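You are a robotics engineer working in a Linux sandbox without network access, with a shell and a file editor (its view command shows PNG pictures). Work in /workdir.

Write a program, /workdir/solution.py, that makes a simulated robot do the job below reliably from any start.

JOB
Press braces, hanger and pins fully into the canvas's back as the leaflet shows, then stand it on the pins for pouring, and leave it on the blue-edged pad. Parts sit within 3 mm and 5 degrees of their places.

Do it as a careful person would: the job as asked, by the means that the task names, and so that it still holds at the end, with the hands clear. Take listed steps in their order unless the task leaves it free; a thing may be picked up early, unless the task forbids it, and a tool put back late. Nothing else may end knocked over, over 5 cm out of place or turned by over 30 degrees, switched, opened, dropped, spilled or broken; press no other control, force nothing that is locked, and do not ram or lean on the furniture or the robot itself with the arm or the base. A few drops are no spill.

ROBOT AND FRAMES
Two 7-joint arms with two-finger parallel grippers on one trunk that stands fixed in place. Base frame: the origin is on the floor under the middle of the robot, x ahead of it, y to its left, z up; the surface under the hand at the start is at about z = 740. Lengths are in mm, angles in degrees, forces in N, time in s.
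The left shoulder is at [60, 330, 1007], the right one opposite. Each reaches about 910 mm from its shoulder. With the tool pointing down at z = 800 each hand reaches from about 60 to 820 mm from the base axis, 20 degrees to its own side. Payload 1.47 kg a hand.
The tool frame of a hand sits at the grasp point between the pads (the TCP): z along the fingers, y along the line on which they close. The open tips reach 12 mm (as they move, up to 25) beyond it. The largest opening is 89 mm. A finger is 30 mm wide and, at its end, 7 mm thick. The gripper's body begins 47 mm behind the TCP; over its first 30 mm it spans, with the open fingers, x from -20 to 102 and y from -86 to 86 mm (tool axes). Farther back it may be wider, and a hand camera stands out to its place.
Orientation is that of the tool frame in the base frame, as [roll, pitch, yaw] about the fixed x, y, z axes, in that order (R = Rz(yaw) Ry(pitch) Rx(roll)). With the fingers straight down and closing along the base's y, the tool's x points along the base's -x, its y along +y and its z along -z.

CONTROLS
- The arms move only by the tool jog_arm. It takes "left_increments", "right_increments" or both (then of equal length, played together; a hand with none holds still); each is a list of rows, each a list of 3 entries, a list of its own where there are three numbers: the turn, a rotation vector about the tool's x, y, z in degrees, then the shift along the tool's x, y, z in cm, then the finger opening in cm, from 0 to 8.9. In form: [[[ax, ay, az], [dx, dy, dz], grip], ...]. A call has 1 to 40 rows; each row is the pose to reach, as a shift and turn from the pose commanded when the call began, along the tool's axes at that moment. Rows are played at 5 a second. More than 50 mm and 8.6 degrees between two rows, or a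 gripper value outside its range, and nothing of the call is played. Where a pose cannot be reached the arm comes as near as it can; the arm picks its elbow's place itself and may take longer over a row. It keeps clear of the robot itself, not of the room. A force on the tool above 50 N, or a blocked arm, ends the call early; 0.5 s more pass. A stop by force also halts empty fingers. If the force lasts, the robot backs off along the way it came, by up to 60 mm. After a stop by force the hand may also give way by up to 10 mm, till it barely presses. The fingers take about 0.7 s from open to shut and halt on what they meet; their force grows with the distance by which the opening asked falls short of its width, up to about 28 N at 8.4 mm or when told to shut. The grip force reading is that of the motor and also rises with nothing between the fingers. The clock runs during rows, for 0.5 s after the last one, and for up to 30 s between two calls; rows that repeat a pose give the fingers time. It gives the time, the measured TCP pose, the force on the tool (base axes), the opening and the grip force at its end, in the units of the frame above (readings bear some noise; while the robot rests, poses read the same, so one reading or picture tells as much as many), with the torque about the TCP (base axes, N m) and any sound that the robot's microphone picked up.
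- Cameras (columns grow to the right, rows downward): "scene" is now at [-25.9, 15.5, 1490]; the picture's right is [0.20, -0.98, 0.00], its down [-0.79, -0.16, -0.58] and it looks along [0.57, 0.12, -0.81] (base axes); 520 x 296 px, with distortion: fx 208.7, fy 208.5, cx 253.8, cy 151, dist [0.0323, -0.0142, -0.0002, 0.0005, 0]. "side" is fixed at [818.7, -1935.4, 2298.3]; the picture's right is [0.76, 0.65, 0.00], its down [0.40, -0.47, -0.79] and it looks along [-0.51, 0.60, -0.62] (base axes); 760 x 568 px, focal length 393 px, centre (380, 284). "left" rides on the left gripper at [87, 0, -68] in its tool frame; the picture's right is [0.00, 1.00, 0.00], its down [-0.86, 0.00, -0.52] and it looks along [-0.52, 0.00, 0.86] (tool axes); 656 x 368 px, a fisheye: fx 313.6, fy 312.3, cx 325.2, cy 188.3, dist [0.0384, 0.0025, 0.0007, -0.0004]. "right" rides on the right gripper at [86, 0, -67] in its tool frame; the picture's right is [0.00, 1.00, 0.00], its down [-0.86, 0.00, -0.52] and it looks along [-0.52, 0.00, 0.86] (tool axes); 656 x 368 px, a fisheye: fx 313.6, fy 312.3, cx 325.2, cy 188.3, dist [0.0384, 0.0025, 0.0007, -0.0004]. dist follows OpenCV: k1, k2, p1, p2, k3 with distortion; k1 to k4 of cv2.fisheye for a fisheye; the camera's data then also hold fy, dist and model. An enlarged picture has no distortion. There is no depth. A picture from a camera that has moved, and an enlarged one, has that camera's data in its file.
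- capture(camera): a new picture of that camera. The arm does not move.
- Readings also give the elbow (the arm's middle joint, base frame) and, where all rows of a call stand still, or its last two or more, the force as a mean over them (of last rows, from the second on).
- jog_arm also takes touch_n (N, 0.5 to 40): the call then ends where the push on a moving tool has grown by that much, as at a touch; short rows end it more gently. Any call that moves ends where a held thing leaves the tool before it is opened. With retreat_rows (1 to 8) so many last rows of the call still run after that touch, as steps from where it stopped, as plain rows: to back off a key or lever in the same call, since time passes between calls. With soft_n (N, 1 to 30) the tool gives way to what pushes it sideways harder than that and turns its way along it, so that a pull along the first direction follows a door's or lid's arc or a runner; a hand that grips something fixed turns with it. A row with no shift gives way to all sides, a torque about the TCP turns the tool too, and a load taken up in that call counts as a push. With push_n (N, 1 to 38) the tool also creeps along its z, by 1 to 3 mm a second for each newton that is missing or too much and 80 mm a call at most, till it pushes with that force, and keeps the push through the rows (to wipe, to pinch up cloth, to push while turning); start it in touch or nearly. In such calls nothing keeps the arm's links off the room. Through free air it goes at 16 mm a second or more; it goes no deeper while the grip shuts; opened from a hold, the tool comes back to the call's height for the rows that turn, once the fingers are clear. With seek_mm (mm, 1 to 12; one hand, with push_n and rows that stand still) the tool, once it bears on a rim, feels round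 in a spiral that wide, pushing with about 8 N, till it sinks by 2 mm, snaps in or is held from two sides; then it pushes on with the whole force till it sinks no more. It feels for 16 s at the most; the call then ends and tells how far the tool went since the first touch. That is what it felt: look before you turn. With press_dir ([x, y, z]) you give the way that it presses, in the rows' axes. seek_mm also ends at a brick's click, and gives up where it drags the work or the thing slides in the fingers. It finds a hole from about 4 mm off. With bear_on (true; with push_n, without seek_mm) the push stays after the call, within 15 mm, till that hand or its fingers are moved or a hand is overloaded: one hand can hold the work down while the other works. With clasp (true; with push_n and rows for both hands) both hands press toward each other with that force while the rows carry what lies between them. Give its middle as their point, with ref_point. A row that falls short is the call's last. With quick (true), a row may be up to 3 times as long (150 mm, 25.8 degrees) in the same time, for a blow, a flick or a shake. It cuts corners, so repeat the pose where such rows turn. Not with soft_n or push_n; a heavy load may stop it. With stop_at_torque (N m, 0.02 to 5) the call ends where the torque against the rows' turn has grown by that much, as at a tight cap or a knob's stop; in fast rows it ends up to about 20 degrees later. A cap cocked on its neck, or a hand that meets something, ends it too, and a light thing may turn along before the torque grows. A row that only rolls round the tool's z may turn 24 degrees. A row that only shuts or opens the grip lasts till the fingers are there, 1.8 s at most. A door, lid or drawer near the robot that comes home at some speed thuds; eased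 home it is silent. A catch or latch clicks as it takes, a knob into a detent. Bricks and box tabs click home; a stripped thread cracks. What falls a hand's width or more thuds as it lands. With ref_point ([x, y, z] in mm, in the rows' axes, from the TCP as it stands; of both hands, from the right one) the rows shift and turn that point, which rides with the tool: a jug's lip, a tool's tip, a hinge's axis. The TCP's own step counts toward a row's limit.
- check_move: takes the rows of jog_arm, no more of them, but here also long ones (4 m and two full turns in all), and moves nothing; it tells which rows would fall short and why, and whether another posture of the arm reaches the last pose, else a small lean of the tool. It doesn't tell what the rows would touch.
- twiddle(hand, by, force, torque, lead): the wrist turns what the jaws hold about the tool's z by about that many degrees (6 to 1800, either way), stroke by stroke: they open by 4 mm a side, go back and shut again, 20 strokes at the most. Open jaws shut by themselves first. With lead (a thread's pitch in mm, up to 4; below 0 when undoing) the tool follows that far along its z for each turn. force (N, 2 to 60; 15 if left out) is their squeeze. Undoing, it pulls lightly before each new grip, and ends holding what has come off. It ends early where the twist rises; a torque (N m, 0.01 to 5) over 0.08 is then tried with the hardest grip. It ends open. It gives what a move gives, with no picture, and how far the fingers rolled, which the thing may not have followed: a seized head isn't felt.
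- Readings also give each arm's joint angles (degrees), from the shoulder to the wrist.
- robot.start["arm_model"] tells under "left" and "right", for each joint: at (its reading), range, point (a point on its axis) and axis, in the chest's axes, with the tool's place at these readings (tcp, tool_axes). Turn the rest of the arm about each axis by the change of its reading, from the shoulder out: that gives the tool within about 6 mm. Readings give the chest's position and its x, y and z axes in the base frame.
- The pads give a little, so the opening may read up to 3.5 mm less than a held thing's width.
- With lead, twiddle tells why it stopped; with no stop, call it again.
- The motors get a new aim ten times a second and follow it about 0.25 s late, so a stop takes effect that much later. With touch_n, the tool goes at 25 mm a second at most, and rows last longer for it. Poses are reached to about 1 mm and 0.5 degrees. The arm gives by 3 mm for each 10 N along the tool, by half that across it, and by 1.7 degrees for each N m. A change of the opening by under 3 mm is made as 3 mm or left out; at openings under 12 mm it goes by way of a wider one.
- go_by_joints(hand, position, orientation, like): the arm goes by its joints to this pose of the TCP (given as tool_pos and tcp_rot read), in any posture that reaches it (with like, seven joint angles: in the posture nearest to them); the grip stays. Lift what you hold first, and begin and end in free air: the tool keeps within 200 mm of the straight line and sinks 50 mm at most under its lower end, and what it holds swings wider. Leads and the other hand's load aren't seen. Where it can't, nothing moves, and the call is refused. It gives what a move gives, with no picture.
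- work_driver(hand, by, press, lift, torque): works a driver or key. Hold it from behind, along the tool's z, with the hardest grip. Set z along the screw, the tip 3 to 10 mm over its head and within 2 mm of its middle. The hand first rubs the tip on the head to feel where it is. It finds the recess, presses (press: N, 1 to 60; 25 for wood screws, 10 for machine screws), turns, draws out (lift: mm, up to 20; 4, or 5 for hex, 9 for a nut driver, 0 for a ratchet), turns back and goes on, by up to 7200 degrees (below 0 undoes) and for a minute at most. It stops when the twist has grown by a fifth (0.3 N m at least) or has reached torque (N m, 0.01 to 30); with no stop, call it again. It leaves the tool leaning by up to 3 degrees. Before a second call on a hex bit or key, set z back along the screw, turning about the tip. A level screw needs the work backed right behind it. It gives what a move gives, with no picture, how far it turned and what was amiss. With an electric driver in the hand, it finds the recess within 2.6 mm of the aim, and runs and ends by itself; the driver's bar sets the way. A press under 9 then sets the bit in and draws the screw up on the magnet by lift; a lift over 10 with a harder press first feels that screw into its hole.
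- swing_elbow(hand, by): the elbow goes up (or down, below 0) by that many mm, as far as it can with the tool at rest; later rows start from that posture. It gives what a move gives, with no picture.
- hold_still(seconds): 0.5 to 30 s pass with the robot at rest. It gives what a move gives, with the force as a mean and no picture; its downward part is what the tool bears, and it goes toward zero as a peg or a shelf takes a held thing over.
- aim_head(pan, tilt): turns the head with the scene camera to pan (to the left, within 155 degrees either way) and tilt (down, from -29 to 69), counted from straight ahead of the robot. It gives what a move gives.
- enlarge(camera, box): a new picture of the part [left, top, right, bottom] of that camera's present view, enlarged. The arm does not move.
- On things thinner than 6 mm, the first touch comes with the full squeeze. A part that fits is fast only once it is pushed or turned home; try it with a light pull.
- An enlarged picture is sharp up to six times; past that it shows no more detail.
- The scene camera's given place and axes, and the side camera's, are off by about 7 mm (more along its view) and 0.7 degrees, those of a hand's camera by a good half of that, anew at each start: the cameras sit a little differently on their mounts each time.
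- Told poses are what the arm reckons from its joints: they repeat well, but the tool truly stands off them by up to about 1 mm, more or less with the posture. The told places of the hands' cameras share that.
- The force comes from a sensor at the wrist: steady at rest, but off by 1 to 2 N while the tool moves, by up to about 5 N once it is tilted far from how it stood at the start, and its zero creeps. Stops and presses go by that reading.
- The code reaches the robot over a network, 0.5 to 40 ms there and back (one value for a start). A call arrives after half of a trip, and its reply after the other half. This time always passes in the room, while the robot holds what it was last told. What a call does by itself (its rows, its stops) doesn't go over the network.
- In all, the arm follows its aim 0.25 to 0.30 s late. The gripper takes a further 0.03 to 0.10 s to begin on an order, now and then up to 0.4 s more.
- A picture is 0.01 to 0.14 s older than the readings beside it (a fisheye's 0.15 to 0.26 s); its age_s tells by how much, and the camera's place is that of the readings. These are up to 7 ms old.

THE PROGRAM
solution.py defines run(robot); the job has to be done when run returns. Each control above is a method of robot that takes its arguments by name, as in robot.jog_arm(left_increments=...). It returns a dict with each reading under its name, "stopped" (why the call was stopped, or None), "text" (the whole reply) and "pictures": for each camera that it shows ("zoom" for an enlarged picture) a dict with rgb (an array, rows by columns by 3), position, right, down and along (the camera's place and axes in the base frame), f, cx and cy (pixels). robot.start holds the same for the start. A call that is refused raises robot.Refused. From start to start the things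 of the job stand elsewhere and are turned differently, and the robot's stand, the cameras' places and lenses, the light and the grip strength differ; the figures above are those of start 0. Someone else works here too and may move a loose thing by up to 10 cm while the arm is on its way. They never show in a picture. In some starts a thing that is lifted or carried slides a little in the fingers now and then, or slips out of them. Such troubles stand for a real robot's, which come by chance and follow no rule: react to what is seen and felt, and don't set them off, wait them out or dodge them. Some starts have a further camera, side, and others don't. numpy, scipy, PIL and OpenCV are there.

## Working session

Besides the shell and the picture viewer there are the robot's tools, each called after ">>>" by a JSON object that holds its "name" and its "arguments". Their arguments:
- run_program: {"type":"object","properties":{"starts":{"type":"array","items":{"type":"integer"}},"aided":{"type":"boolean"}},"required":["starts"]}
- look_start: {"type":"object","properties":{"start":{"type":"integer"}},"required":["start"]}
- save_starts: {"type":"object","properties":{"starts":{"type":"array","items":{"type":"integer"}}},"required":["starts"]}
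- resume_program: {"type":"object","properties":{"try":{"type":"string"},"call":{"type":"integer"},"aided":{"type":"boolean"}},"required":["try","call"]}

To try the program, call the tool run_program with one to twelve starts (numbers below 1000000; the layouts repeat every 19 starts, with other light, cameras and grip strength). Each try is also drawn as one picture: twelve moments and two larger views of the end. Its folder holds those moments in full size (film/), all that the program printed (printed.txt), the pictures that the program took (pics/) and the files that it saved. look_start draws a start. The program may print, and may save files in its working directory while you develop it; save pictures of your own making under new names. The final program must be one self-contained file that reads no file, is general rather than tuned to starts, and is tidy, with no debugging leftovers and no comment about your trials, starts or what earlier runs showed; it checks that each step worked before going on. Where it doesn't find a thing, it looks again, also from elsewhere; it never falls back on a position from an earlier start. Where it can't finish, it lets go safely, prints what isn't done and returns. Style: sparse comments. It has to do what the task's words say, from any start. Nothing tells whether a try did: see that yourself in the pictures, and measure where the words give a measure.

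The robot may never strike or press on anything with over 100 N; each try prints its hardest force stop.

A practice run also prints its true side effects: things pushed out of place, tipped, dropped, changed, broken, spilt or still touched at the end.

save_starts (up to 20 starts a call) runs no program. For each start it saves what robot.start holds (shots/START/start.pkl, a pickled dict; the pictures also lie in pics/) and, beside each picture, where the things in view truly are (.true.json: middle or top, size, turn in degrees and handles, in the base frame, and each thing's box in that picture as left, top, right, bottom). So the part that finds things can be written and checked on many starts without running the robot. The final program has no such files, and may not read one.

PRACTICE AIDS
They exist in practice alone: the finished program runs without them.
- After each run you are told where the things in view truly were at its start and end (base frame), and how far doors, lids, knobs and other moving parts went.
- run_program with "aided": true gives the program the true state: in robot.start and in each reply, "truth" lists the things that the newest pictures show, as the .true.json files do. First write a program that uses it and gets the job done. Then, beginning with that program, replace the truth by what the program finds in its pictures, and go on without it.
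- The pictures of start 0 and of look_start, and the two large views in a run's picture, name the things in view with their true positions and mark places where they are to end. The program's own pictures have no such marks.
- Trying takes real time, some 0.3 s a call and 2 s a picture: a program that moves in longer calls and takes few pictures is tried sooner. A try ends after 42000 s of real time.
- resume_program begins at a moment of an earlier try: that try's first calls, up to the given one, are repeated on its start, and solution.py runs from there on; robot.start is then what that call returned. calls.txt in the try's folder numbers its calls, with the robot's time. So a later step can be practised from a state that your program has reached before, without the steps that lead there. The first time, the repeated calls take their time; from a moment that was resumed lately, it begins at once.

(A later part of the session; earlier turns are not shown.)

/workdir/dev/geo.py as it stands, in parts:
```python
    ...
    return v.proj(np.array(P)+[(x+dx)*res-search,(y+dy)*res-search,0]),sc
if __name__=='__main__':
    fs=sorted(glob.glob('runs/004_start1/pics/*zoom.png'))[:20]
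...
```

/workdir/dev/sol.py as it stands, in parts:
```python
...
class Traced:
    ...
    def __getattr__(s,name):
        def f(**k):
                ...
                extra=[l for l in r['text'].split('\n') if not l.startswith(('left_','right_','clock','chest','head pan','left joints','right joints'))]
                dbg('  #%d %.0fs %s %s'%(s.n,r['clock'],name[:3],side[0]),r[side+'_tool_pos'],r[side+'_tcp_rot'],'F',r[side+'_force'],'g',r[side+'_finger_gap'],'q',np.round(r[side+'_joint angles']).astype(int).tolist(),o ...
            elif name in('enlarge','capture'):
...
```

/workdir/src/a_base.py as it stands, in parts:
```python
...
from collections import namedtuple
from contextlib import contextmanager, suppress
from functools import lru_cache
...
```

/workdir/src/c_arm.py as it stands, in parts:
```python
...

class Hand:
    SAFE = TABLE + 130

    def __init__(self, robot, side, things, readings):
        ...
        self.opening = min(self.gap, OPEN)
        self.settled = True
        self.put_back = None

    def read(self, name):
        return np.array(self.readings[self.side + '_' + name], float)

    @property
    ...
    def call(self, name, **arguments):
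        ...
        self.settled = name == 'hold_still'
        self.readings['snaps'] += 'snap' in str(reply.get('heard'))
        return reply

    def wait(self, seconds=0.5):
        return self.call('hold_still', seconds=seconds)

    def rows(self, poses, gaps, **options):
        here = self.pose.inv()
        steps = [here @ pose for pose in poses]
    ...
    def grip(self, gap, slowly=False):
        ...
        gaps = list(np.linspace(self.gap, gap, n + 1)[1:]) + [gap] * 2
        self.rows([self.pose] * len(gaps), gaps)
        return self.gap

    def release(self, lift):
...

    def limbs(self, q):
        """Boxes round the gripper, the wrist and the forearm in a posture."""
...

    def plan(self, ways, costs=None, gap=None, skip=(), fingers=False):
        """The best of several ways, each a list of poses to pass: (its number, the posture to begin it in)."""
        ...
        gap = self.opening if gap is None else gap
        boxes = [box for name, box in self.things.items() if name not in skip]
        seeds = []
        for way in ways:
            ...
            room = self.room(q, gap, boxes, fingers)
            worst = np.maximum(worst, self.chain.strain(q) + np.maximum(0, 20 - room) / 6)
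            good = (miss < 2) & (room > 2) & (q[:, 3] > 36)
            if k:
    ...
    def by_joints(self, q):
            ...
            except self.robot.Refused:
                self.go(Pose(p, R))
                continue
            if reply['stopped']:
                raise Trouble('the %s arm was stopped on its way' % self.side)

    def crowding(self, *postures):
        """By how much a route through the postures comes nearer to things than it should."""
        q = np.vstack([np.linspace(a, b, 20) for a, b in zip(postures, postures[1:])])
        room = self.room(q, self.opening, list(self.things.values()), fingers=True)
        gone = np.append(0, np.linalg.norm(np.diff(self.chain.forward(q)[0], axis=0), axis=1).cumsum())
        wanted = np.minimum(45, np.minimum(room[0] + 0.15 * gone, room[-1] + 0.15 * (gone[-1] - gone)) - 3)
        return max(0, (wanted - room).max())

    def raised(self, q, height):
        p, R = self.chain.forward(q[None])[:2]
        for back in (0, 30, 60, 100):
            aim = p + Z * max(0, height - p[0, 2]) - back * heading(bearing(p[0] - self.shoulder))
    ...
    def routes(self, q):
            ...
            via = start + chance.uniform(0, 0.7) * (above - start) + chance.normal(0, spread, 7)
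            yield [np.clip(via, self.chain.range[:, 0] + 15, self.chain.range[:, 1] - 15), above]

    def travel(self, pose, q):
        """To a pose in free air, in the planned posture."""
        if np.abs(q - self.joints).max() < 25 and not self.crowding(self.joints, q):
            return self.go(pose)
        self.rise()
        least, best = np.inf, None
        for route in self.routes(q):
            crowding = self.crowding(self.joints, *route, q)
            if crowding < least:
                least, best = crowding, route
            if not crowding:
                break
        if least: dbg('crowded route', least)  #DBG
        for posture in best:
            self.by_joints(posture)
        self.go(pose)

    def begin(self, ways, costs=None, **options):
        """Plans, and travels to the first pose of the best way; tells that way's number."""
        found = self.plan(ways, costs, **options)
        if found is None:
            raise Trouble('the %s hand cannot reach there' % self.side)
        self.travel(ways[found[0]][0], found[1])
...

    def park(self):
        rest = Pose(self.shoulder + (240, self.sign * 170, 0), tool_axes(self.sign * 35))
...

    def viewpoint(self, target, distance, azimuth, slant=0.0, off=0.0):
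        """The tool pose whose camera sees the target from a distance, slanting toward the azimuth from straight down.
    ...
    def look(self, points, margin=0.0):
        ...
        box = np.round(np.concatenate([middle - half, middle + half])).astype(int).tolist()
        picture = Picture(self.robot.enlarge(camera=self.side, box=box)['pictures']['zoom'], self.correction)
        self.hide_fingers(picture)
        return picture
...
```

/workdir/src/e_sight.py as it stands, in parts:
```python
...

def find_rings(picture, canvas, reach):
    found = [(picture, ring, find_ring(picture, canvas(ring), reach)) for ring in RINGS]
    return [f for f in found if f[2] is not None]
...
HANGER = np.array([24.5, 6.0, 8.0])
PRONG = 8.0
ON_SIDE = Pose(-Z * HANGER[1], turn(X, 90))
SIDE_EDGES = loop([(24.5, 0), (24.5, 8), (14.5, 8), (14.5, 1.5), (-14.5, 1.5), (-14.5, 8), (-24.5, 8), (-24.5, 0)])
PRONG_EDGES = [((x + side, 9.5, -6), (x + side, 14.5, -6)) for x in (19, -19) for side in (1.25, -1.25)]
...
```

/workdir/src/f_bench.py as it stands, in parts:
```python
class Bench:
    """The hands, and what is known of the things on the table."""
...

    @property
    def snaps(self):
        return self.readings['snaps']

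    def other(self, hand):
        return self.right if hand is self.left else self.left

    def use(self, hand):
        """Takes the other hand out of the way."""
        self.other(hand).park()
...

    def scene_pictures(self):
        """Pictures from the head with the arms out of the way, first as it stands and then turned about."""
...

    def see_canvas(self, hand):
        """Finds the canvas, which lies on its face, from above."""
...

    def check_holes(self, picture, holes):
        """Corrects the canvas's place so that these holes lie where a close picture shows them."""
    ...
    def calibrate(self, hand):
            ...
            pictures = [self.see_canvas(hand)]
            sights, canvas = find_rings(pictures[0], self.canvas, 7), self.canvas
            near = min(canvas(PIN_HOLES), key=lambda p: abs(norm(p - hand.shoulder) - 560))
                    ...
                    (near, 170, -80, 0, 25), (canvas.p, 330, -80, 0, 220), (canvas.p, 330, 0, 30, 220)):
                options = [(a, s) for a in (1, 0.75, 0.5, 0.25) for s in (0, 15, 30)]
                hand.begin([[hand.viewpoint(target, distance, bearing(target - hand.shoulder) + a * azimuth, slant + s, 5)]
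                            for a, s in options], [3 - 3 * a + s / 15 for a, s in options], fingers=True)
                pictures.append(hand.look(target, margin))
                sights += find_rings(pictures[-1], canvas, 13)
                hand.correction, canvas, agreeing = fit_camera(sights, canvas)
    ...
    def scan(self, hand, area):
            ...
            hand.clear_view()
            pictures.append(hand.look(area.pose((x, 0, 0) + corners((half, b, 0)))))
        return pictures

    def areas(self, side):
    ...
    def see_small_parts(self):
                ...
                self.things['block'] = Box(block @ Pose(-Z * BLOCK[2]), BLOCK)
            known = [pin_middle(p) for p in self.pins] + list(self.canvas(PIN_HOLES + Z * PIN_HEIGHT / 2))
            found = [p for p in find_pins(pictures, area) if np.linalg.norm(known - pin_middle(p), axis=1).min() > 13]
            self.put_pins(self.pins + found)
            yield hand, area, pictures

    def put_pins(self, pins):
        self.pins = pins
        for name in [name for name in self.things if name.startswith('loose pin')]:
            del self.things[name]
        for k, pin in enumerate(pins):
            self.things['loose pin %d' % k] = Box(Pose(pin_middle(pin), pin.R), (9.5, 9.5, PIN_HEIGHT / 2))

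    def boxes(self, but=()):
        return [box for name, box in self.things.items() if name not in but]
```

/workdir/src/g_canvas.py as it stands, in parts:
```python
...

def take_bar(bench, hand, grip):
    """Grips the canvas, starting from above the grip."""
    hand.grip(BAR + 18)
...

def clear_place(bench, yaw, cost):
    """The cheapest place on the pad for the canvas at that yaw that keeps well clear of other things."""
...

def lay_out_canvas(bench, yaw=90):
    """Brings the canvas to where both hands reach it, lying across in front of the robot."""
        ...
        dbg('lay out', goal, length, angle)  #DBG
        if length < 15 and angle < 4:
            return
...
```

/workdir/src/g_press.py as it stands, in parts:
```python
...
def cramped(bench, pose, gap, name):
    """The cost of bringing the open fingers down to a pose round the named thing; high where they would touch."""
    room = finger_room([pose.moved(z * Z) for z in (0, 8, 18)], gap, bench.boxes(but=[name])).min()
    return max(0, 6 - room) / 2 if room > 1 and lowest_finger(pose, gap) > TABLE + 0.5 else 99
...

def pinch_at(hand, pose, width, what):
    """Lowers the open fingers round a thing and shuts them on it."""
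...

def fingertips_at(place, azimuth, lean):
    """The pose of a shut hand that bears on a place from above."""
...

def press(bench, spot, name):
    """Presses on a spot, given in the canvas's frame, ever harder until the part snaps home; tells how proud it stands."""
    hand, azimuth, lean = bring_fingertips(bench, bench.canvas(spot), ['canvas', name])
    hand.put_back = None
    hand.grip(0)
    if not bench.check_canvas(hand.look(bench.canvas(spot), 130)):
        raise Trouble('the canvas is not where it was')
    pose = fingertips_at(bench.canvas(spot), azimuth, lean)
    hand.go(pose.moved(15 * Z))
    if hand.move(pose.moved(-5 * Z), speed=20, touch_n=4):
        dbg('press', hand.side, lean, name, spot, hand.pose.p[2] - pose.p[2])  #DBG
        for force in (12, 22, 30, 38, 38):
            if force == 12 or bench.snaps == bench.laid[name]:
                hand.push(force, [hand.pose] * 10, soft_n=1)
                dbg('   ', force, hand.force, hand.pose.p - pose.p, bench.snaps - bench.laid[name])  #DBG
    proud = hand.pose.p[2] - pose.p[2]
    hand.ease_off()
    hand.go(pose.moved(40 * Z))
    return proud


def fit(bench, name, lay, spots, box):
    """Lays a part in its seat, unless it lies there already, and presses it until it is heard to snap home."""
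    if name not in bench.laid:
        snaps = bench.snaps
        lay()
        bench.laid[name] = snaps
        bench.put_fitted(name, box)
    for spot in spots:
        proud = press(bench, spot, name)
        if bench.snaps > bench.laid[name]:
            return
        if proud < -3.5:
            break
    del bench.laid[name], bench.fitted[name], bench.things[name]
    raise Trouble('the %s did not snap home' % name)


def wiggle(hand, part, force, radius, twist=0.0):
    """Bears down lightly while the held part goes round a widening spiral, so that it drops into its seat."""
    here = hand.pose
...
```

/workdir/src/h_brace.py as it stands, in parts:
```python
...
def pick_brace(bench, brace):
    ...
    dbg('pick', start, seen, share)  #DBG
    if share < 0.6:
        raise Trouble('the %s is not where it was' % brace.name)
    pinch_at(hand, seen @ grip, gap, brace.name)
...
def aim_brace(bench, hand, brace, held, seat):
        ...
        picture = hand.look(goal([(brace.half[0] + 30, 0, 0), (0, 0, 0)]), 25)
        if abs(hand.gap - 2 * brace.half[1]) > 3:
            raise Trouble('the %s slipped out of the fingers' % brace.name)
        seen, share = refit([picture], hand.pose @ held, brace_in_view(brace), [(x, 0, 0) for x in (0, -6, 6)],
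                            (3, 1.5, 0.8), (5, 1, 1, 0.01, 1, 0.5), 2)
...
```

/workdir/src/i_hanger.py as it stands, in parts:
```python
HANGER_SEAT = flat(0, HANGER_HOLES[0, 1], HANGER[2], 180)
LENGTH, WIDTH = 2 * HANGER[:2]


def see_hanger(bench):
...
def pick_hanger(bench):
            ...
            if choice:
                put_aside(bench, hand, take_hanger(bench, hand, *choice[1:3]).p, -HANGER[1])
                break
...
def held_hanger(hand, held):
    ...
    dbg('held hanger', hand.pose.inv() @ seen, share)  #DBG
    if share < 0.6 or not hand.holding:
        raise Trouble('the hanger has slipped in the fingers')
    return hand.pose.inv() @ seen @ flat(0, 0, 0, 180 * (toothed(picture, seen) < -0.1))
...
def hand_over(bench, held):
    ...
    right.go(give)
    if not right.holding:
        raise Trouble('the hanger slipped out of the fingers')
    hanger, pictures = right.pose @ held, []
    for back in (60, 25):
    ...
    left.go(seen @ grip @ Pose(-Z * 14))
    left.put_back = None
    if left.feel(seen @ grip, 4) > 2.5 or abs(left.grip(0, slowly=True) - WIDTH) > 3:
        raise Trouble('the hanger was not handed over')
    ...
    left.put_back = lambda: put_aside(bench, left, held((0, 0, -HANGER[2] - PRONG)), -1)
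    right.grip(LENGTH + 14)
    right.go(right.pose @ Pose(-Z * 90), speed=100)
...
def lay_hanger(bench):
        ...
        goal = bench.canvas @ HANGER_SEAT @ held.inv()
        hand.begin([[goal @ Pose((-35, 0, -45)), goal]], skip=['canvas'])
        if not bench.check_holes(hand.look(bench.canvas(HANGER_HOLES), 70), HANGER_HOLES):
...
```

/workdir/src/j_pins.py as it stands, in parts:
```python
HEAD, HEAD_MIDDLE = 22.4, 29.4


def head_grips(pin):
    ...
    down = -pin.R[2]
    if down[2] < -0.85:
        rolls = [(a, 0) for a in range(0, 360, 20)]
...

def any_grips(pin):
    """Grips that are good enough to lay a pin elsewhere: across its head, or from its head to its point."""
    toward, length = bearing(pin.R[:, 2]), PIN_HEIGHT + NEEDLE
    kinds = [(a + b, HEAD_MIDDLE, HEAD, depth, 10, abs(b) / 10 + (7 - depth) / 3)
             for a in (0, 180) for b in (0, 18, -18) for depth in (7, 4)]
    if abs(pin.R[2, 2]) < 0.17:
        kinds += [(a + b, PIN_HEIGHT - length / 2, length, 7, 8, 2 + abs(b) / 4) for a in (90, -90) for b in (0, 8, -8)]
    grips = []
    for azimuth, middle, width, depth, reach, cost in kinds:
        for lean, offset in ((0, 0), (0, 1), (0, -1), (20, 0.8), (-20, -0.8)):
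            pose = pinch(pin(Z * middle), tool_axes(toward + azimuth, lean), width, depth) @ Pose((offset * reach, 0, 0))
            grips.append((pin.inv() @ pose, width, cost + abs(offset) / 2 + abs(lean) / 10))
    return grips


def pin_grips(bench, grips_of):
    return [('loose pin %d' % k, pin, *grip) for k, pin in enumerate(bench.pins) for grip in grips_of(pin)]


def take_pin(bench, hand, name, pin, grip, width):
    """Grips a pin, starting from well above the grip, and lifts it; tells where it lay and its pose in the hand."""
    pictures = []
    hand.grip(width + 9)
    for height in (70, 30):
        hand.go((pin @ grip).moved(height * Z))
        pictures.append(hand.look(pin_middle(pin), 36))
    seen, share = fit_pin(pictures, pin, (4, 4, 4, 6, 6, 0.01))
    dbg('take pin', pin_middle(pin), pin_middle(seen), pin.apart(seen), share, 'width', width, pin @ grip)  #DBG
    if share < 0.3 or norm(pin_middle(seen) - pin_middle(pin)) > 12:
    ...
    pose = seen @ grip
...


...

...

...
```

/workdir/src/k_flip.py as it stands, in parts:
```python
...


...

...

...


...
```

```bash
cd /workdir && cp -r src dev/src_ctx4
cd dev && cat > e1.py <<'E'
from ed import *
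f='c_arm.py'
sub(f,'''class Hand:
    SAFE = TABLE + 130
''','''def chosen(things, skip=()):
    """The boxes of all things but those whose names begin in one of these ways."""
    return [box for name, box in things.items() if not name.startswith(skip)]


Load = namedtuple('Load', 'name width put_back')


class Hand:
    SAFE = TABLE + 130
''')
sub(f,'''        self.settled = True
        self.put_back = None
''','''        self.settled = True
        self.other = self.load = None
        self.refused = []
        self.rest = Pose(self.shoulder + (240, self.sign * 170, 0), tool_axes(self.sign * 35))
        things[side + ' column'] = Box(Pose(self.shoulder - 100 * Z), np.array([70, 70, 170]))
''')
sub(f,'''        self.readings['snaps'] += 'snap' in str(reply.get('heard'))
        return reply
''','''        self.readings['snaps'] += 'snap' in str(reply.get('heard'))
        if self.load and (self.gap < self.load.width - 4 or 'left the tool' in str(reply['stopped'])):
            load, self.load = self.load, None
            self.wait(1.5)
            self.load = load._replace(width=self.gap) if self.holding else None
            raise Trouble('the %s slipped in the fingers' % load.name)
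        return reply
''')
sub(f,'''        self.rows([self.pose] * len(gaps), gaps)
        return self.gap
''','''        self.load = None
        self.rows([self.pose] * len(gaps), gaps)

    def take(self, name, width, put_back):
        """Shuts the fingers on a thing, and notes how to put it back if the step fails."""
        self.grip(0, slowly=True)
        if abs(self.gap - width) > 3.5:
            raise Trouble('the %s was missed' % name)
        self.load = Load(name, self.gap, put_back)
''')
sub(f,'''    @property
    def holding(self):''','''    def let_go(self):
        """Sets down whatever the hand holds and draws it back."""
        try:
            if self.load:
                self.load.put_back()
        except Trouble:
            self.load = None
            if self.holding:
                self.feel(Pose(np.append(self.pose.p[:2], TABLE + 20), self.pose.R), 4)
        if self.holding:
            self.grip(min(OPEN, self.gap + 13), slowly=True)
        if not self.parked:
            self.move(self.pose @ Pose(-50 * Z), speed=80)
            self.rise()

    @property
    def holding(self):''')
cut(f,'    def limbs(self, q):','    def plan(','''    def limbs(self):
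        """Boxes round the gripper, the wrist, the forearm and the upper arm."""
        joints = self.chain.forward(self.joints[None])[2][0]
        boxes = [Box(self.pose @ Pose((0, 0, -z)), np.array(half)) for z, half in ((10, (16, 60, 35)), (130, (45, 65, 90)))]
        for a, b in ((joints[3], joints[4]), (joints[0], joints[2])):
            along = unit(b - a)
            aside = unit(np.cross(along, Z + 1e-3 * X))
            pose = Pose((a + b) / 2, np.array([along, aside, np.cross(along, aside)]).T)
            boxes.append(Box(pose, np.array([norm(b - a) / 2 + 50, 50, 50])))
        return boxes

    def near_refused(self, q):
        return np.any([np.abs(q - posture).max(1) < 15 for posture in self.refused] + [np.zeros(len(q))], 0)

''')
sub(f,"        boxes = [box for name, box in self.things.items() if name not in skip]\n","        boxes = chosen(self.things, skip)\n")
sub(f,"self.chain.strain(q) + np.maximum(0, 20 - room) / 6)","self.chain.strain(q) + np.maximum(0, 20 - room) / 6 + 3 * self.near_refused(q))")
sub(f,"(room > 2) & (q[:, 3] > 36)","(room > 2) & (q[:, 3] > 36) & (q[:, 3] < 163)")
sub(f,'''                self.go(Pose(p, R))
                continue
''','''                self.refused.append(like)
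                return False
''')
sub(f,'''stopped on its way' % self.side)
''','''stopped on its way' % self.side)
        return True
''')
cut(f,'    def crowding(','    def raised(','''    def crowding(self, *postures):
        """By how much a route through the postures comes nearer to things than it should."""
        q = np.vstack([np.linspace(a, b, 20) for a, b in zip(postures, postures[1:])])
        room = self.room(q, self.opening, chosen(self.things) + self.other.limbs(), fingers=True)
        gone = np.append(0, np.linalg.norm(np.diff(self.chain.forward(q)[0], axis=0), axis=1).cumsum())
        wanted = np.minimum(45, np.minimum(room[0] + 0.15 * gone, room[-1] + 0.15 * (gone[-1] - gone)) - 3)
        if room.min() < min(8, room[0] - 4, room[-1] - 4):
            return np.inf
        return max(0, (wanted - room).max()) + 25 * self.near_refused(q).any()

''')
sub(f,'''            yield [np.clip(via, self.chain.range[:, 0] + 15, self.chain.range[:, 1] - 15), above]''','''            yield [np.clip(via, self.chain.range[:, 0] + 25, self.chain.range[:, 1] - 25), above]''')
cut(f,'    def travel(','    def begin(','''    def travel(self, pose, q):
        """To a pose in free air, in the planned posture."""
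        if np.abs(q - self.joints).max() < 25 and not self.crowding(self.joints, q):
            return self.go(pose)
        for _ in range(4):
            self.rise()
            least, best = np.inf, None
            for route in self.routes(q):
                crowding = self.crowding(self.joints, *route, q)
                if crowding < least:
                    least, best = crowding, route
                if not crowding:
                    break
            if least: dbg('crowded route', least)  #DBG
            if best is None:
                self.refused.append(q)
                break
            if all(self.by_joints(posture) for posture in best):
                return self.go(pose)
        raise Trouble('the %s arm finds no way' % self.side)

''')
cut(f,'    def park(self):','    def viewpoint(','''    @property
    def parked(self):
        return self.pose.apart(self.rest)[0] < 20

    def park(self):
        if not self.parked:
            self.begin([[self.rest]])

''')
sub(f,'''        picture = Picture(self.robot.enlarge(camera=self.side, box=box)['pictures']['zoom'], self.correction)
''','''        data = self.robot.enlarge(camera=self.side, box=box)['pictures']['zoom']
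        picture = Picture(dict(data, position=self.pose(MOUNT.p)), self.correction)
''')

f='f_bench.py'
cut(f,'class Bench:','    def scene_pictures','''BARE, WHOLE = ('canvas',), ('canvas', 'fitted')


class Bench:
    """The hands, and what is known of the things on the table."""

    def __init__(self, robot):
        self.robot, self.things = robot, {'mast': Box(Pose((-100, 0, 1150)), np.array([75, 75, 450]))}
        self.readings = dict(robot.start, snaps=0)
        self.left, self.right = (Hand(robot, side, self.things, self.readings) for side in ('left', 'right'))
        self.left.other, self.right.other = self.right, self.left
        self.pad = self.canvas = None
        self.scene_error = np.zeros(3)
        self.fitted, self.pins = {}, []

    @property
    def snaps(self):
        """How many snaps have been heard in the present step."""
        return self.readings['snaps']

    def boxes(self, but=()):
        return chosen(self.things, but)

    def forget(self, kind):
        for name in [name for name in self.things if name.startswith(kind)]:
            del self.things[name]

    def use(self, hand):
        """Takes the other hand out of the way."""
        hand.other.park()
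        return hand

    def put_canvas(self, pose):
        self.canvas = pose
        self.things['canvas cloth'] = Box(pose @ Pose(-Z * (THICK - 1)), np.append(CANVAS, 1))
        for k in range(4):
            a, b = np.roll(CANVAS, k)
            bar = flat(0, 0, 0, 90 * k) @ Pose((0, b - BAR / 2, -THICK / 2))
            self.things['canvas bar %d' % k] = Box(pose @ bar, np.array([a, BAR / 2, THICK / 2]))
        self.forget('fitted')
        for name, box in self.fitted.items():
            self.things['fitted ' + name] = Box(pose @ box.pose, box.half)

    def hide_fitted(self, picture, kinds, margin):
        for name, box in self.fitted.items():
            if name.startswith(kinds):
                picture.hide((self.canvas @ box.pose)(corners(box.half + margin)))

''')
cut(f,'    def see_canvas(','    def check_holes','''    def open_rings(self):
        return [ring for ring in RINGS if all(box_distance(box, ring) > 1 for box in self.fitted.values())]

    def hanger_side(self, picture, pose):
        """How well the picture shows the hanger, or its holes, where they are on a canvas at that pose."""
        if 'hanger' in self.fitted:
            return fit_outline([picture], pose @ HANGER_SEAT, rectangle(*HANGER[:2]), (3, 1.2), (2, 2, *FIXED[2:]), 1.5)[1]
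        return len(find_rings(picture, pose, 7, HANGER_HOLES)) / 2

    def see_canvas(self, hand):
        """Finds the canvas, which lies on its face, from above."""
        self.use(hand)
        if self.canvas.R[2, 2] < 0.9:
            self.put_canvas(flat(*self.canvas.p[:2], BACK, self.canvas.yaw))
        for attempt in range(4):
            hand.visit(self.canvas.p, 400 + 30 * (attempt % 2), off=2)
            hand.clear_view()
            picture = hand.look(self.canvas(corners(np.append(CANVAS, 0))), 25 + 40 * attempt)
            score, pose = search([picture], Grid(Pose(self.canvas.p), 360, 3), FRAME, range(0, 180, 2))[0]
            pose, _ = fit_outline([picture], pose, FRAME, (6, 3), step=6)
            ways = [pose, pose @ flat(0, 0, 0, 180)]
            sides = [self.hanger_side(picture, way) + 0.05 * way.R[:, 0] @ self.canvas.R[:, 0] for way in ways]
            dbg('canvas', score, pose, sides)  #DBG
            if score > 0.45 and back_up(picture, pose):
                pose, centred = ways[np.argmax(sides)], norm(pose.p - self.canvas.p) < 60
                sights = find_rings(picture, pose, 7, self.open_rings())
                self.put_canvas(fit_rings(sights, pose) if len(sights) > 2 else pose)
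                dbg('   ->', self.canvas, true(self.robot, 'pouring canvas'))  #DBG
                if centred and (np.ptp(sides) > 0.2 or attempt > 1):
                    return picture
            elif not hand.load:
                self.put_canvas(next(filter(None, map(self.spot_canvas, self.scene_pictures())), self.canvas))
        raise Trouble('the canvas was not found')

    def check_canvas(self, picture):
        """Corrects the canvas's place from a close picture; tells whether it was there."""
        self.hide_fitted(picture, ('pin', 'hanger'), 3)
        edges = FRAME + 3 * POCKETS + [edge for brace in (LONG, SHORT) if brace.name in self.fitted
                                       for edge in brace.seat(rectangle(*brace.half[:2]))]
        shifts = [(x, y, 0) for x in (0, -4, 4) for y in (0, -4, 4)]
        pose, share = refit([picture], self.canvas, edges, shifts, (3, 1.5, 1), (4, 4, 0.01, 0.01, 0.01, 1.5), 2.5)
        each_way = [fit_outline([picture], pose, [(a, b) for a, b in edges if abs(a[k] - b[k]) > 1], (1,), FIXED, 1.5)[1]
                    for k in (0, 1)]
        dbg('check canvas', pose, share, np.round(each_way, 2))  #DBG
        found = share > 0.4 and min(each_way) > 0.25
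        if found:
            self.put_canvas(pose)
        return found

''')
sub(f,"sights, canvas = find_rings(pictures[0], self.canvas, 7), self.canvas","sights, canvas = find_rings(pictures[0], self.canvas, 7, RINGS), self.canvas")
sub(f,"sights += find_rings(pictures[-1], canvas, 13)","sights += find_rings(pictures[-1], canvas, 13, RINGS)")
sub(f,'''                options = [(a, s) for a in (1, 0.75, 0.5, 0.25) for s in (0, 15, 30)]
''','''                options = [(a, s) for a in (1, 0.75, 0.5, 0.25) for s in (0, 15, 30, -15, -30)]
''')
sub(f,"[3 - 3 * a + s / 15 for a, s in options]","[3 - 3 * a + abs(s) / 15 for a, s in options]")
sub(f,'''            pictures.append(hand.look(area.pose((x, 0, 0) + corners((half, b, 0)))))
''','''            pictures.append(hand.look(area.pose((x, 0, 0) + corners((half, b, 0)))))
            self.hide_fitted(pictures[-1], 'pin', 4)
''')
cut(f,'            known = [pin_middle(p) for p in self.pins]','            yield hand, area','''            known = [box.pose.p for name, box in self.things.items() if name.startswith(('loose pin', 'fitted pin'))]
            self.put_pins(self.pins + [p for p in find_pins(pictures, area) if all(norm(pin_middle(p) - k) > 15 for k in known)])
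''')
cut(f,'        for name in [name for name in self.things if name.startswith(\'loose pin\')]','        for k, pin in','        self.forget(\'loose pin\')\n')
cut(f,'\n    def boxes(self, but=()):\n        return [box',None,'\n\n')

f='e_sight.py'
sub(f,'''def find_rings(picture, canvas, reach):
    found = [(picture, ring, find_ring(picture, canvas(ring), reach)) for ring in RINGS]''','''def find_rings(picture, canvas, reach, rings):
    found = [(picture, ring, find_ring(picture, canvas(ring), reach)) for ring in rings]''')
sub(f,"PRONG = 8.0\n","PRONG = 8.0\nHANGER_SEAT = flat(0, HANGER_HOLES[0, 1], HANGER[2], 180)\n")
sub('i_hanger.py',"HANGER_SEAT = flat(0, HANGER_HOLES[0, 1], HANGER[2], 180)\n","")
E
python3 e1.py && tail -22 ../src/f_bench.py
```

```text
                    return pose
        raise Trouble('the %s was not found' % brace.name)

    def see_small_parts(self):
        """Looks over one area after another, notes the loose pins and their block, and yields the pictures."""
        self.put_pins([])
        for k, (hand, area) in enumerate(self.areas(-1)):
            pictures = self.scan(hand, area)
            block = find_block(pictures, area) if k == 0 else None
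            if block:
                self.things['block'] = Box(block @ Pose(-Z * BLOCK[2]), BLOCK)
            known = [box.pose.p for name, box in self.things.items() if name.startswith(('loose pin', 'fitted pin'))]
            self.put_pins(self.pins + [p for p in find_pins(pictures, area) if all(norm(pin_middle(p) - k) > 15 for k in known)])
            yield hand, area, pictures

    def put_pins(self, pins):
        self.pins = pins
        self.forget('loose pin')
        for k, pin in enumerate(pins):
            self.things['loose pin %d' % k] = Box(Pose(pin_middle(pin), pin.R), (9.5, 9.5, PIN_HEIGHT / 2))
```

```bash
cd /workdir/dev && cat > e2.py <<'E'
from ed import *
f='g_canvas.py'
cut(f,'def take_bar(','def clear_place','''def take_bar(bench, hand, grip, put_back):
    """Grips the canvas, starting from above the grip."""
    hand.grip(BAR + 18)
    before = bench.canvas
    if not bench.check_canvas(hand.look(before(grip.p + 15 * grip.R[:, 2]), 130)) or bench.canvas.apart(before)[0] > 5:
        raise Trouble('the canvas is not where it was')
    pose = bench.canvas @ grip
    hand.go(pose.moved(20 * Z))
    if hand.feel(pose) > 3:
        raise Trouble('the fingers met something over the canvas')
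    hand.take('canvas', BAR, put_back)


''')
sub(f,"bench.boxes(but=['canvas', *bench.fitted])","bench.boxes(but=WHOLE)")
sub(f,"bench.boxes(but=['canvas'])","bench.boxes(but=BARE)")
sub(f,"skip=['canvas', *bench.fitted])","skip=WHOLE)")
sub(f,"    take_bar(bench, hand, grip)\n    hand.go","    take_bar(bench, hand, grip, lambda: hand.feel(Pose(np.append(hand.pose.p[:2], (start @ grip).p[2]), hand.pose.R), 8))\n    hand.go")
sub(f,'''def lay_out_canvas(bench, yaw=90):''','''def lay_out_canvas(bench, yaw=90, leeway=15):''')
sub(f,"if length < 15 and angle < 4:","if length < leeway and angle < leeway / 4:")

f='g_press.py'
sub(f,"bench.boxes(but=[name])","bench.boxes(but=(name, 'canvas cloth'))")
cut(f,'def pinch_at(','def fingertips_at','''def pinch_at(hand, pose, width, name):
    """Lowers the open fingers round a thing and shuts them on it."""
    def put_back():
        hand.begin([[pose.moved(45 * Z)]])
        hand.feel(pose, 4)

    hand.go(pose.moved(20 * Z))
    hand.settle(pose.moved(20 * Z), 1)
    if hand.feel(pose, 4) > 2.5:
        raise Trouble('the fingers met something over the ' + name)
    hand.take(name, width, put_back)


def put_aside(bench, hand, points, pitches=(0,)):
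    """Lays a small thing, whose outermost points are given in the tool's frame, on a free spot that is easy to reach.

    The hand is turned by one of the pitches about the line on which it closes.
    """
    spots = bench.pad([(x, y, 0) for x in range(-150, 121, 15) for y in range(-440, 100, 15)])
    room = np.min([box_distance(box, spots + 10 * Z) for box in bench.boxes()], 0)
    cost = np.maximum(0, 75 - room) / 8 + np.abs(np.linalg.norm((spots - bench.right.shoulder)[:, :2], axis=1) - 470) / 60
    options = [(k, a, pitch) for k in np.argsort(cost)[:36:6] for a in (0, 50, -50, 100, -100) for pitch in pitches]
    poses = []
    for k, a, pitch in options:
        R = turn(Z, a) @ hand.pose.R @ turn(Y, pitch)
        thing = points @ R.T
        poses.append(Pose(spots[k] - np.append(thing.mean(0)[:2], thing[:, 2].min()), R))
    pose = poses[hand.begin([[p.moved(50 * Z), p] for p in poses], [cost[k] + abs(a) / 100 for k, a, _ in options])]
    hand.go(pose.moved(15 * Z))
    hand.feel(pose.moved(0.5 * Z), 3)
    hand.release(50)


''')
cut(f,'def press(','def wiggle','''def press(bench, spot, name):
    """Presses on a spot, given in the canvas's frame, ever harder until the part snaps home; tells how proud it stands."""
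    for _ in range(3):
        hand, azimuth, lean = bring_fingertips(bench, bench.canvas(spot), ('canvas', 'fitted ' + name))
        hand.grip(0)
        if bench.check_canvas(hand.look(bench.canvas(spot), 130)):
            break
        bench.see_canvas(hand)
    else:
        raise Trouble('the canvas is not where it was')
    pose = fingertips_at(bench.canvas(spot), azimuth, lean)
    hand.go(pose.moved(15 * Z))
    if hand.move(pose.moved(-5 * Z), speed=20, touch_n=4):
        dbg('press', hand.side, lean, name, spot, hand.pose.p[2] - pose.p[2])  #DBG
        for force in (12, 22, 30, 38, 38):
            if force == 12 or not bench.snaps:
                hand.push(force, [hand.pose] * 10, soft_n=1)
                dbg('   ', force, hand.force, hand.pose.p - pose.p, bench.snaps)  #DBG
    proud = hand.pose.p[2] - pose.p[2]
    hand.ease_off()
    hand.go(pose.moved(40 * Z))
    return proud


def fit(bench, name, lay, spots, box):
    """Lays a part in its seat, unless it lies there already, and presses it until it is heard to snap home."""
    if name not in bench.fitted and not bench.snaps:
        lay()
    bench.fitted[name] = box
    bench.put_canvas(bench.canvas)
    for spot in spots:
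        proud = press(bench, spot, name)
        if bench.snaps:
            return
        if proud < -3.5:
            break
    del bench.fitted[name]
    bench.put_canvas(bench.canvas)
    raise Trouble('the %s did not snap home' % name)


''')

f='h_brace.py'
sub(f,'''        if abs(hand.gap - 2 * brace.half[1]) > 3:
            raise Trouble('the %s slipped out of the fingers' % brace.name)
''','')

f='i_hanger.py'
sub(f,"put_aside(bench, hand, take_hanger(bench, hand, *choice[1:3]).p, -HANGER[1])","put_aside(bench, hand, take_hanger(bench, hand, *choice[1:3])(HANGER_CORNERS))")
sub(f,"LENGTH, WIDTH = 2 * HANGER[:2]\n","LENGTH, WIDTH = 2 * HANGER[:2]\nHANGER_CORNERS = np.vstack([corners(HANGER * (1, 1, 0.5)) - Z * HANGER[2] / 2, [(x, 0, -HANGER[2] - PRONG) for x in (19, -19)]])\n")
sub(f,"    if share < 0.6 or not hand.holding:\n        raise Trouble('the hanger has slipped in the fingers')","    if share < 0.6:\n        raise Trouble('the hanger has shifted in the fingers')")
sub(f,'''    if not right.holding:
        raise Trouble('the hanger slipped out of the fingers')
''','')
cut(f,'    left.put_back = None\n','    right.grip(LENGTH + 14)','''    if left.feel(seen @ grip, 4) > 2.5:
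        raise Trouble('the hanger was not handed over')
    held = left.pose.inv() @ seen @ flat(0, 0, 0, 180 * (teeth < 0))
    left.take('hanger', WIDTH, lambda: put_aside(bench, left, held(HANGER_CORNERS)))
''')
sub(f,"skip=['canvas'])","skip=BARE)")

f='j_pins.py'
sub(f,"HEAD, HEAD_MIDDLE = 22.4, 29.4\n","HEAD, HEAD_MIDDLE = 22.4, 29.4\nPIN_RIMS = np.array([r * heading(a) + z * Z for r, z in [(0, -NEEDLE), *PIN_PROFILE[[1, 6]]] for a in range(0, 360, 20)])\n")
sub(f,"    if down[2] < -0.85:","    if down[2] > 0.85:\n        return []\n    if down[2] < -0.85:")
cut(f,'def any_grips','def held_pin','''def any_grips(pin):
    """Grips that are good enough to lay a pin elsewhere: across its head, or from its head to its point."""
    toward, length = bearing(pin.R[:, 2]), PIN_HEIGHT + NEEDLE
    kinds = [(a + b, HEAD_MIDDLE, HEAD, depth, 10, abs(b) / 10 + (7 - depth) / 3)
             for a in (0, 180) for b in (0, 18, -18) for depth in (7, 4)]
    leans = ((0, 0), (0, 1), (0, -1), (20, 0.8), (-20, -0.8))
    if abs(pin.R[2, 2]) < 0.17:
        kinds += [(a + b, PIN_HEIGHT - length / 2, length, 7, 8, 2 + abs(b) / 4) for a in (90, -90) for b in (0, 8, -8)]
    if pin.R[2, 2] < -0.85:
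        kinds, leans = [(a, 2, 2 * PIN_PROFILE[1, 0], 8, 0, 0) for a in range(0, 360, 30)], ((30, 0), (-30, 0))
    grips = []
    for azimuth, middle, width, depth, reach, cost in kinds:
        for lean, offset in leans:
            pose = pinch(pin(Z * middle), tool_axes(toward + azimuth, lean), width, depth) @ Pose((offset * reach, 0, 0))
            grips.append((pin.inv() @ pose, width, cost + abs(offset) / 2 + abs(lean) / 10))
    return grips


def take_pin(bench, hand, name, pin, grip, width):
    """Grips a pin, starting from well above the grip, and lifts it; tells its pose in the hand."""
    pictures = []
    hand.grip(max(width, HEAD) + 9)
    for height in (70, 30):
        hand.go((pin @ grip).moved(height * Z))
        pictures.append(hand.look(pin_middle(pin), 36))
    seen, share = fit_pin(pictures, pin, (4, 4, 4, 6, 6, 0.01))
    dbg('take pin', pin_middle(pin), pin_middle(seen), pin.apart(seen), share, 'width', width, pin @ grip, seen(PIN_RIMS)[:, 2].min())  #DBG
    if share < 0.3 or norm(pin_middle(seen) - pin_middle(pin)) > 12:
        raise Trouble('the pin is not where it was')
    hovering, sight = seen(PIN_RIMS)[:, 2].min() - TABLE, pin_middle(seen) - pictures[0].camera.p
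    if hovering < 3:
        seen = seen.moved(-sight * hovering / sight[2])
    pose = seen @ grip
    pinch_at(hand, pose.moved(Z * max(0, TABLE + 1 - lowest_finger(pose, width))), width, 'pin')
    del bench.things[name]
    held = hand.pose.inv() @ seen
    hand.go(hand.pose.moved(50 * Z), speed=60)
    return held


def see_pins(bench):
    """Looks about until all pins are accounted for."""
    loose = len(PIN_HOLES) - sum(name.startswith('pin') for name in bench.fitted)
    if not any(len(bench.pins) >= loose for _ in bench.see_small_parts()) and not bench.pins:
        raise Trouble('no loose pin was found')


def pin_grips(bench, grips_of):
    """Grips on the loose pins; any that lie on the canvas come first."""
    pins = list(enumerate(bench.pins))
    astray = [(k, pin) for k, pin in pins if box_distance(bench.things['canvas cloth'], pin_middle(pin) * (1, 1, 0) + TABLE * Z) < 20]
    return [('loose pin %d' % k, pin, *grip) for k, pin in astray or pins for grip in grips_of(pin)]


def pick_pin(bench):
    """Takes a pin in the right hand so that it can be set upright, after laying it elsewhere if need be; tells its pose there."""
    for _ in range(4):
        choice = approach(bench, bench.right, pin_grips(bench, head_grips))
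        if choice:
            take_pin(bench, bench.right, *choice)
            held = choice[2].inv()
            return held @ flat(0, 0, 0, bearing(held.R[1]) + 90)
        for hand in (bench.right, bench.left):
            choice = approach(bench, hand, pin_grips(bench, any_grips))
            if choice:
                put_aside(bench, hand, take_pin(bench, hand, *choice)(PIN_RIMS), (65, -65) if choice[1].R[2, 2] < -0.85 else (0,))
                break
        see_pins(bench)
    raise Trouble('no pin could be picked up')


''')
sub(f,"    if share < 0.5 or not hand.holding:\n        raise Trouble('the pin has slipped in the fingers')","    if share < 0.5:\n        raise Trouble('the pin has shifted in the fingers')")
sub(f,'''    held = pick_pin(bench)

''','''    see_pins(bench)
    if any(norm(pin.p - bench.canvas(hole) - 5 * Z) < 8 and pin.R[2, 2] > 0.97 for pin in bench.pins):
        return bench.put_pins([])
    held = pick_pin(bench)

''')

f='k_flip.py'
sub(f,"bench.boxes(but=['canvas', *bench.fitted])","bench.boxes(but=WHOLE)")
sub(f,"bench.boxes(but=['canvas'])","bench.boxes(but=BARE)")
sub(f,"skip=['canvas', *bench.fitted])","skip=WHOLE)")
sub(f,'''    ways = [[pose @ grip for pose in (arc[0].moved(60 * Z), *arc, arc[-1] @ Pose(65 * Z))] for grip, _ in grips]
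''','''    ways = [[pose @ grip for pose in (arc[0].moved(60 * Z), *arc, arc[-1] @ Pose(65 * Z))] for grip, _ in grips]
    for way in ways:
        aside = Pose(way[-1].p + side * 170 * Y, way[0].R)
        way += [way[-1].toward(aside, share) for share in (1 / 3, 2 / 3, 1)]
''')
cut(f,'@contextmanager','def see_standing','''def raise_canvas(bench):
    """One hand tilts the canvas up and the other takes its top bar; tells that hand, its grip and the place to stand it."""
    giver, arc, (grip, way, posture), (top_grip, stand, top_posture) = plan_turning(bench)
    taker, top, raising, leaving = giver.other, arc[-1] @ top_grip, way[1:len(arc) + 1], way[len(arc) + 1:]
    bench.use(giver).travel(way[0], posture)
    take_bar(bench, giver, grip,
             lambda: giver.move(*[pose for pose in raising[::-1] if pose.p[2] < giver.pose.p[2] + 3], speed=80, spin=20))
    giver.go(*raising[1:], speed=80, spin=20)
    bench.put_canvas(arc[-1])
    taker.grip(LOOSE)
    taker.travel(top @ Pose(-70 * Z), top_posture)
    taker.go(top @ Pose(-36 * Z))
    if taker.feel(top) > 3:
        raise Trouble('the canvas was not handed over')
    taker.take('canvas', THICK, lambda: lower_canvas(bench, taker, top_grip, stand))
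    giver.grip(BAR + 18, slowly=True)
    giver.go(*leaving, speed=120)
    with suppress(Trouble):
        giver.park()
    return taker, top_grip, stand


def lower_canvas(bench, hand, grip, stand):
    hand.load = hand.load._replace(put_back=lambda: hand.feel(lowering(stand, grip)[0][-1]))
    hand.move(*swinging(bench.canvas, stand, grip), speed=80, spin=20)
    landing = lowering(stand, grip)[0][0]
    hand.feel(landing.moved(-4 * Z), 2.5)
    slid = np.clip(hand.pose.p[2] - landing.p[2], 0, 14) / np.sin(np.radians(LANDING))
    dbg('landed', hand.pose.p - landing.p, hand.force, hand.gap)  #DBG
    stand = stand.moved(stand.R[:, 1] * slid * np.cos(np.radians(LANDING)))
    gripped, loose = lowering(stand, grip.moved(-slid * Y))
    hand.move(*gripped[1:], speed=70, spin=15)
    hand.grip(LOOSE, slowly=True)
    hand.move(*loose[:-2], speed=50)
    hand.move(*loose[-2:], speed=40)
    bench.put_canvas(stand)
    hand.go(hand.pose.moved(110 * Z))


''')
sub(f,"plan_lowering(bench, bench.other(hand), arc[-1])","plan_lowering(bench, hand.other, arc[-1])")
sub('a_base.py',"from contextlib import contextmanager, suppress","from contextlib import suppress")

f='l_run.py'
cut(f,'def take_stock','def run(','''PREPARING = [('finding the canvas', Bench.survey),
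             ('measuring the right camera', lambda bench: bench.calibrate(bench.right)),
             ('finding the small parts', see_hanger),
             ('finding the braces', lambda bench: [bench.see_brace(brace) for brace in (SHORT, LONG)]),
             ('laying out the canvas', lay_out_canvas)]
FITTING = [('fitting the long brace', lambda bench: fit_brace(bench, LONG)),
           ('fitting the short brace', lambda bench: fit_brace(bench, SHORT)),
           ('fitting the hanger', fit_hanger),
           ('fitting the first pin', lambda bench: fit_corner(bench, 2)),
           ('fitting the second pin', lambda bench: fit_corner(bench, 0)),
           ('fitting the third pin', lambda bench: fit_corner(bench, 1)),
           ('fitting the fourth pin', lambda bench: fit_corner(bench, 3))]
STEPS = PREPARING + FITTING + [('standing the canvas on its pins', turn_over)]


def accomplish(bench, name, step):
    bench.readings['snaps'] = 0
    for attempt in range(8):
        try:
            if attempt and (name, step) in FITTING:
                lay_out_canvas(bench, leeway=60 if attempt < 3 else 15)
            step(bench)
            state(bench)  #DBG
            return True
        except (Trouble, bench.robot.Refused) as trouble:
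            print('While %s: %s.' % (name, trouble))
            dbg('TROUBLE', name, trouble, 'call', bench.robot.n)  #DBG
            for hand in sorted((bench.left, bench.right), key=lambda hand: bool(hand.load)):
                hand.let_go()
    return False


''')
E
python3 e2.py && cd .. && python3 dev/build.py && grep -n "put_back\|\.laid\|put_fitted\|bench.other\|clear_of" src/*.py | cut -c1-150; cat dev/t16.py
```

```text
src/c_arm.py:89:Load = namedtuple('Load', 'name width put_back')
src/c_arm.py:215:    def take(self, name, width, put_back):
src/c_arm.py:220:        self.load = Load(name, self.gap, put_back)
src/c_arm.py:230:                self.load.put_back()
src/g_canvas.py:12:def take_bar(bench, hand, grip, put_back):
src/g_canvas.py:22:    hand.take('canvas', BAR, put_back)
src/g_press.py:31:    def put_back():
src/g_press.py:39:    hand.take(name, width, put_back)
src/k_flip.py:107:    hand.load = hand.load._replace(put_back=lambda: hand.feel(lowering(stand, grip)[0][-1]))
from fake import *
for n in map(int,sys.argv[1:]):
    b=bench(n); out=[]; t=time.time()
    for k,h in enumerate(PIN_HOLES): b.put_fitted('pin %d'%k,Pose(h+Z*16),(11,11,16))
    for A in (b.left,b.right):
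        B=b.other(A)
        for ang in (65,75,85):
            r=plan_raising(b,A,b.canvas,ang); l=plan_lowering(b,B,tilted(b.canvas,RAISING_PIVOT,-ang))
            out.append('%s%d:%s/%s'%(A.side[0],ang,'%d,%d'%tuple(r[0].p[:2]) if r else '-','%d,%d,%d'%(*(l[1].p-b.pad.p)[:2],l[1].yaw-90) if l else '-'))
    print(n,b.pad.p[:2],b.canvas.p[:2].round(),len(stands(b)),' '.join(out),round(time.time()-t),flush=True)
```

```bash
cd /workdir/dev && python3 - <<'E'
from ed import *
sub('j_pins.py',"hand.grip(max(width, HEAD) + 9)","hand.grip(width + 9)")
E
python3 build.py; cat > t16.py <<'E'
from fake import *
sol.dbg=lambda *a: print(*[x for x in a[:4]],end=' ') if a[0]=='turning' else None
def setq(b,h,q):
    p,R=(a[0] for a in h.chain.forward(q[None])[:2])
    b.readings[h.side+'_joint angles']=q; b.readings[h.side+'_tool_pos']=p; b.readings[h.side+'_tcp_rot']=Rotation.from_matrix(R).as_euler('xyz',degrees=True)
def follow(h,q,way):
    out=[]
    for P in way: q,m=h.chain.solve(P.p[None],P.R[None],q[None],16); q=q[0]; out.append(q)
    return np.array(out)
def least(h,q):
    best=np.inf
    for k,r in enumerate(h.routes(q)):
        best=min(best,h.crowding(h.joints,*r,q))
        if not best: break
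    return k,round(best)
if __name__=='__main__':
  for n in map(int,sys.argv[1:]):
    b=bench(n); t=time.time()
    for h in (b.left,b.right): setq(b,h,h.plan([[h.rest]])[1])
    for k,h in enumerate(PIN_HOLES): b.fitted['pin %d'%k]=Box(Pose(h+Z*16),np.array((11,11,16)))
    b.put_canvas(b.canvas)
    print(n,b.pad.p[:2],b.canvas.p[:2].round(),end=' ')
    try: giver,arc,(grip,way,q),(tg,stand,tq)=plan_turning(b)
    except Trouble as e: print(e); continue
    Q=follow(giver,q,way); setq(b,giver,Q[len(arc)]); b.put_canvas(arc[-1]); taker=giver.other
    a=least(taker,tq); setq(b,taker,follow(taker,tq,[arc[-1]@tg])[0]); setq(b,giver,Q[-1])
    print(grip.p.round(),'J4',Q[:,3].max().round(),'vs taker',giver.room(Q[len(arc):],56,taker.limbs(),True).min().round(),'taker route',a,'park',least(giver,giver.plan([[giver.rest]])[1]),round(time.time()-t),flush=True)
E
python3 t16.py $(seq 0 18)
```

```text
0 [555. 170.] [486. 150.] turning right 85 60 [-159.  -80.    9.] J4 159.0 vs taker 74.0 taker route (3, 0) park (0, 0) 1
1 [505. 120.] [436. 140.] turning right 85 60 [-159.  -80.    9.] J4 163.0 vs taker 74.0 taker route (3, 0) park (0, 0) 1
2 [505.  20.] [506.  20.] no way to turn the canvas over was found
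3 [655. -30.] [586. -30.] turning left 85 60 [159. -86.  12.] J4 161.0 vs taker 68.0 taker route (0, 0) park (0, 0) 1
4 [655. 120.] [586. 120.] turning right 85 60 [-159.  -80.    9.] J4 153.0 vs taker 74.0 taker route (0, 0) park (0, 0) 1
5 [655. 170.] [586. 130.] turning right 85 60 [-159.  -80.    9.] J4 152.0 vs taker 74.0 taker route (0, 0) park (0, 0) 1
6 [705.  70.] [636.  50.] turning right 85 30 [-159.  -80.    9.] J4 159.0 vs taker 74.0 taker route (0, 0) park (0, 0) 2
7 [655. -30.] [586. -30.] turning left 85 60 [159. -86.  12.] J4 161.0 vs taker 68.0 taker route (0, 0) park (0, 0) 1
8 [605. 170.] [536. 130.] turning right 85 60 [-159.  -80.    9.] J4 158.0 vs taker 74.0 taker route (2, 0) park (0, 0) 1
9 [505.  20.] [506.  20.] no way to turn the canvas over was found
10 [705. -30.] [636. -40.] turning left 85 30 [159. -80.   9.] J4 160.0 vs taker 74.0 taker route (0, 0) park (0, 0) 2
11 [505. 120.] [456. 120.] turning right 85 60 [-159.  -86.   12.] J4 161.0 vs taker 68.0 taker route (3, 0) park (0, 0) 1
12 [605.  20.] [536.  20.] turning right 75 60 [-159.  -86.   12.] J4 160.0 vs taker 68.0 taker route (0, 0) park (0, 0) 4
13 [605. 120.] [536. 110.] turning right 85 60 [-159.  -80.    9.] J4 161.0 vs taker 74.0 taker route (2, 0) park (0, 0) 1
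14 [505. 120.] [456. 120.] turning right 85 60 [-159.  -86.   12.] J4 162.0 vs taker 68.0 taker route (3, 0) park (0, 0) 1
15 [555. -30.] [516. -20.] no way to turn the canvas over was found
16 [555.  20.] [516.  20.] no way to turn the canvas over was found
17 [605. 120.] [536.  80.] turning right 85 60 [-159.  -86.   12.] J4 161.0 vs taker 68.0 taker route (0, 0) park (0, 0) 1
18 [505.  20.] [506.  20.] no way to turn the canvas over was found
```

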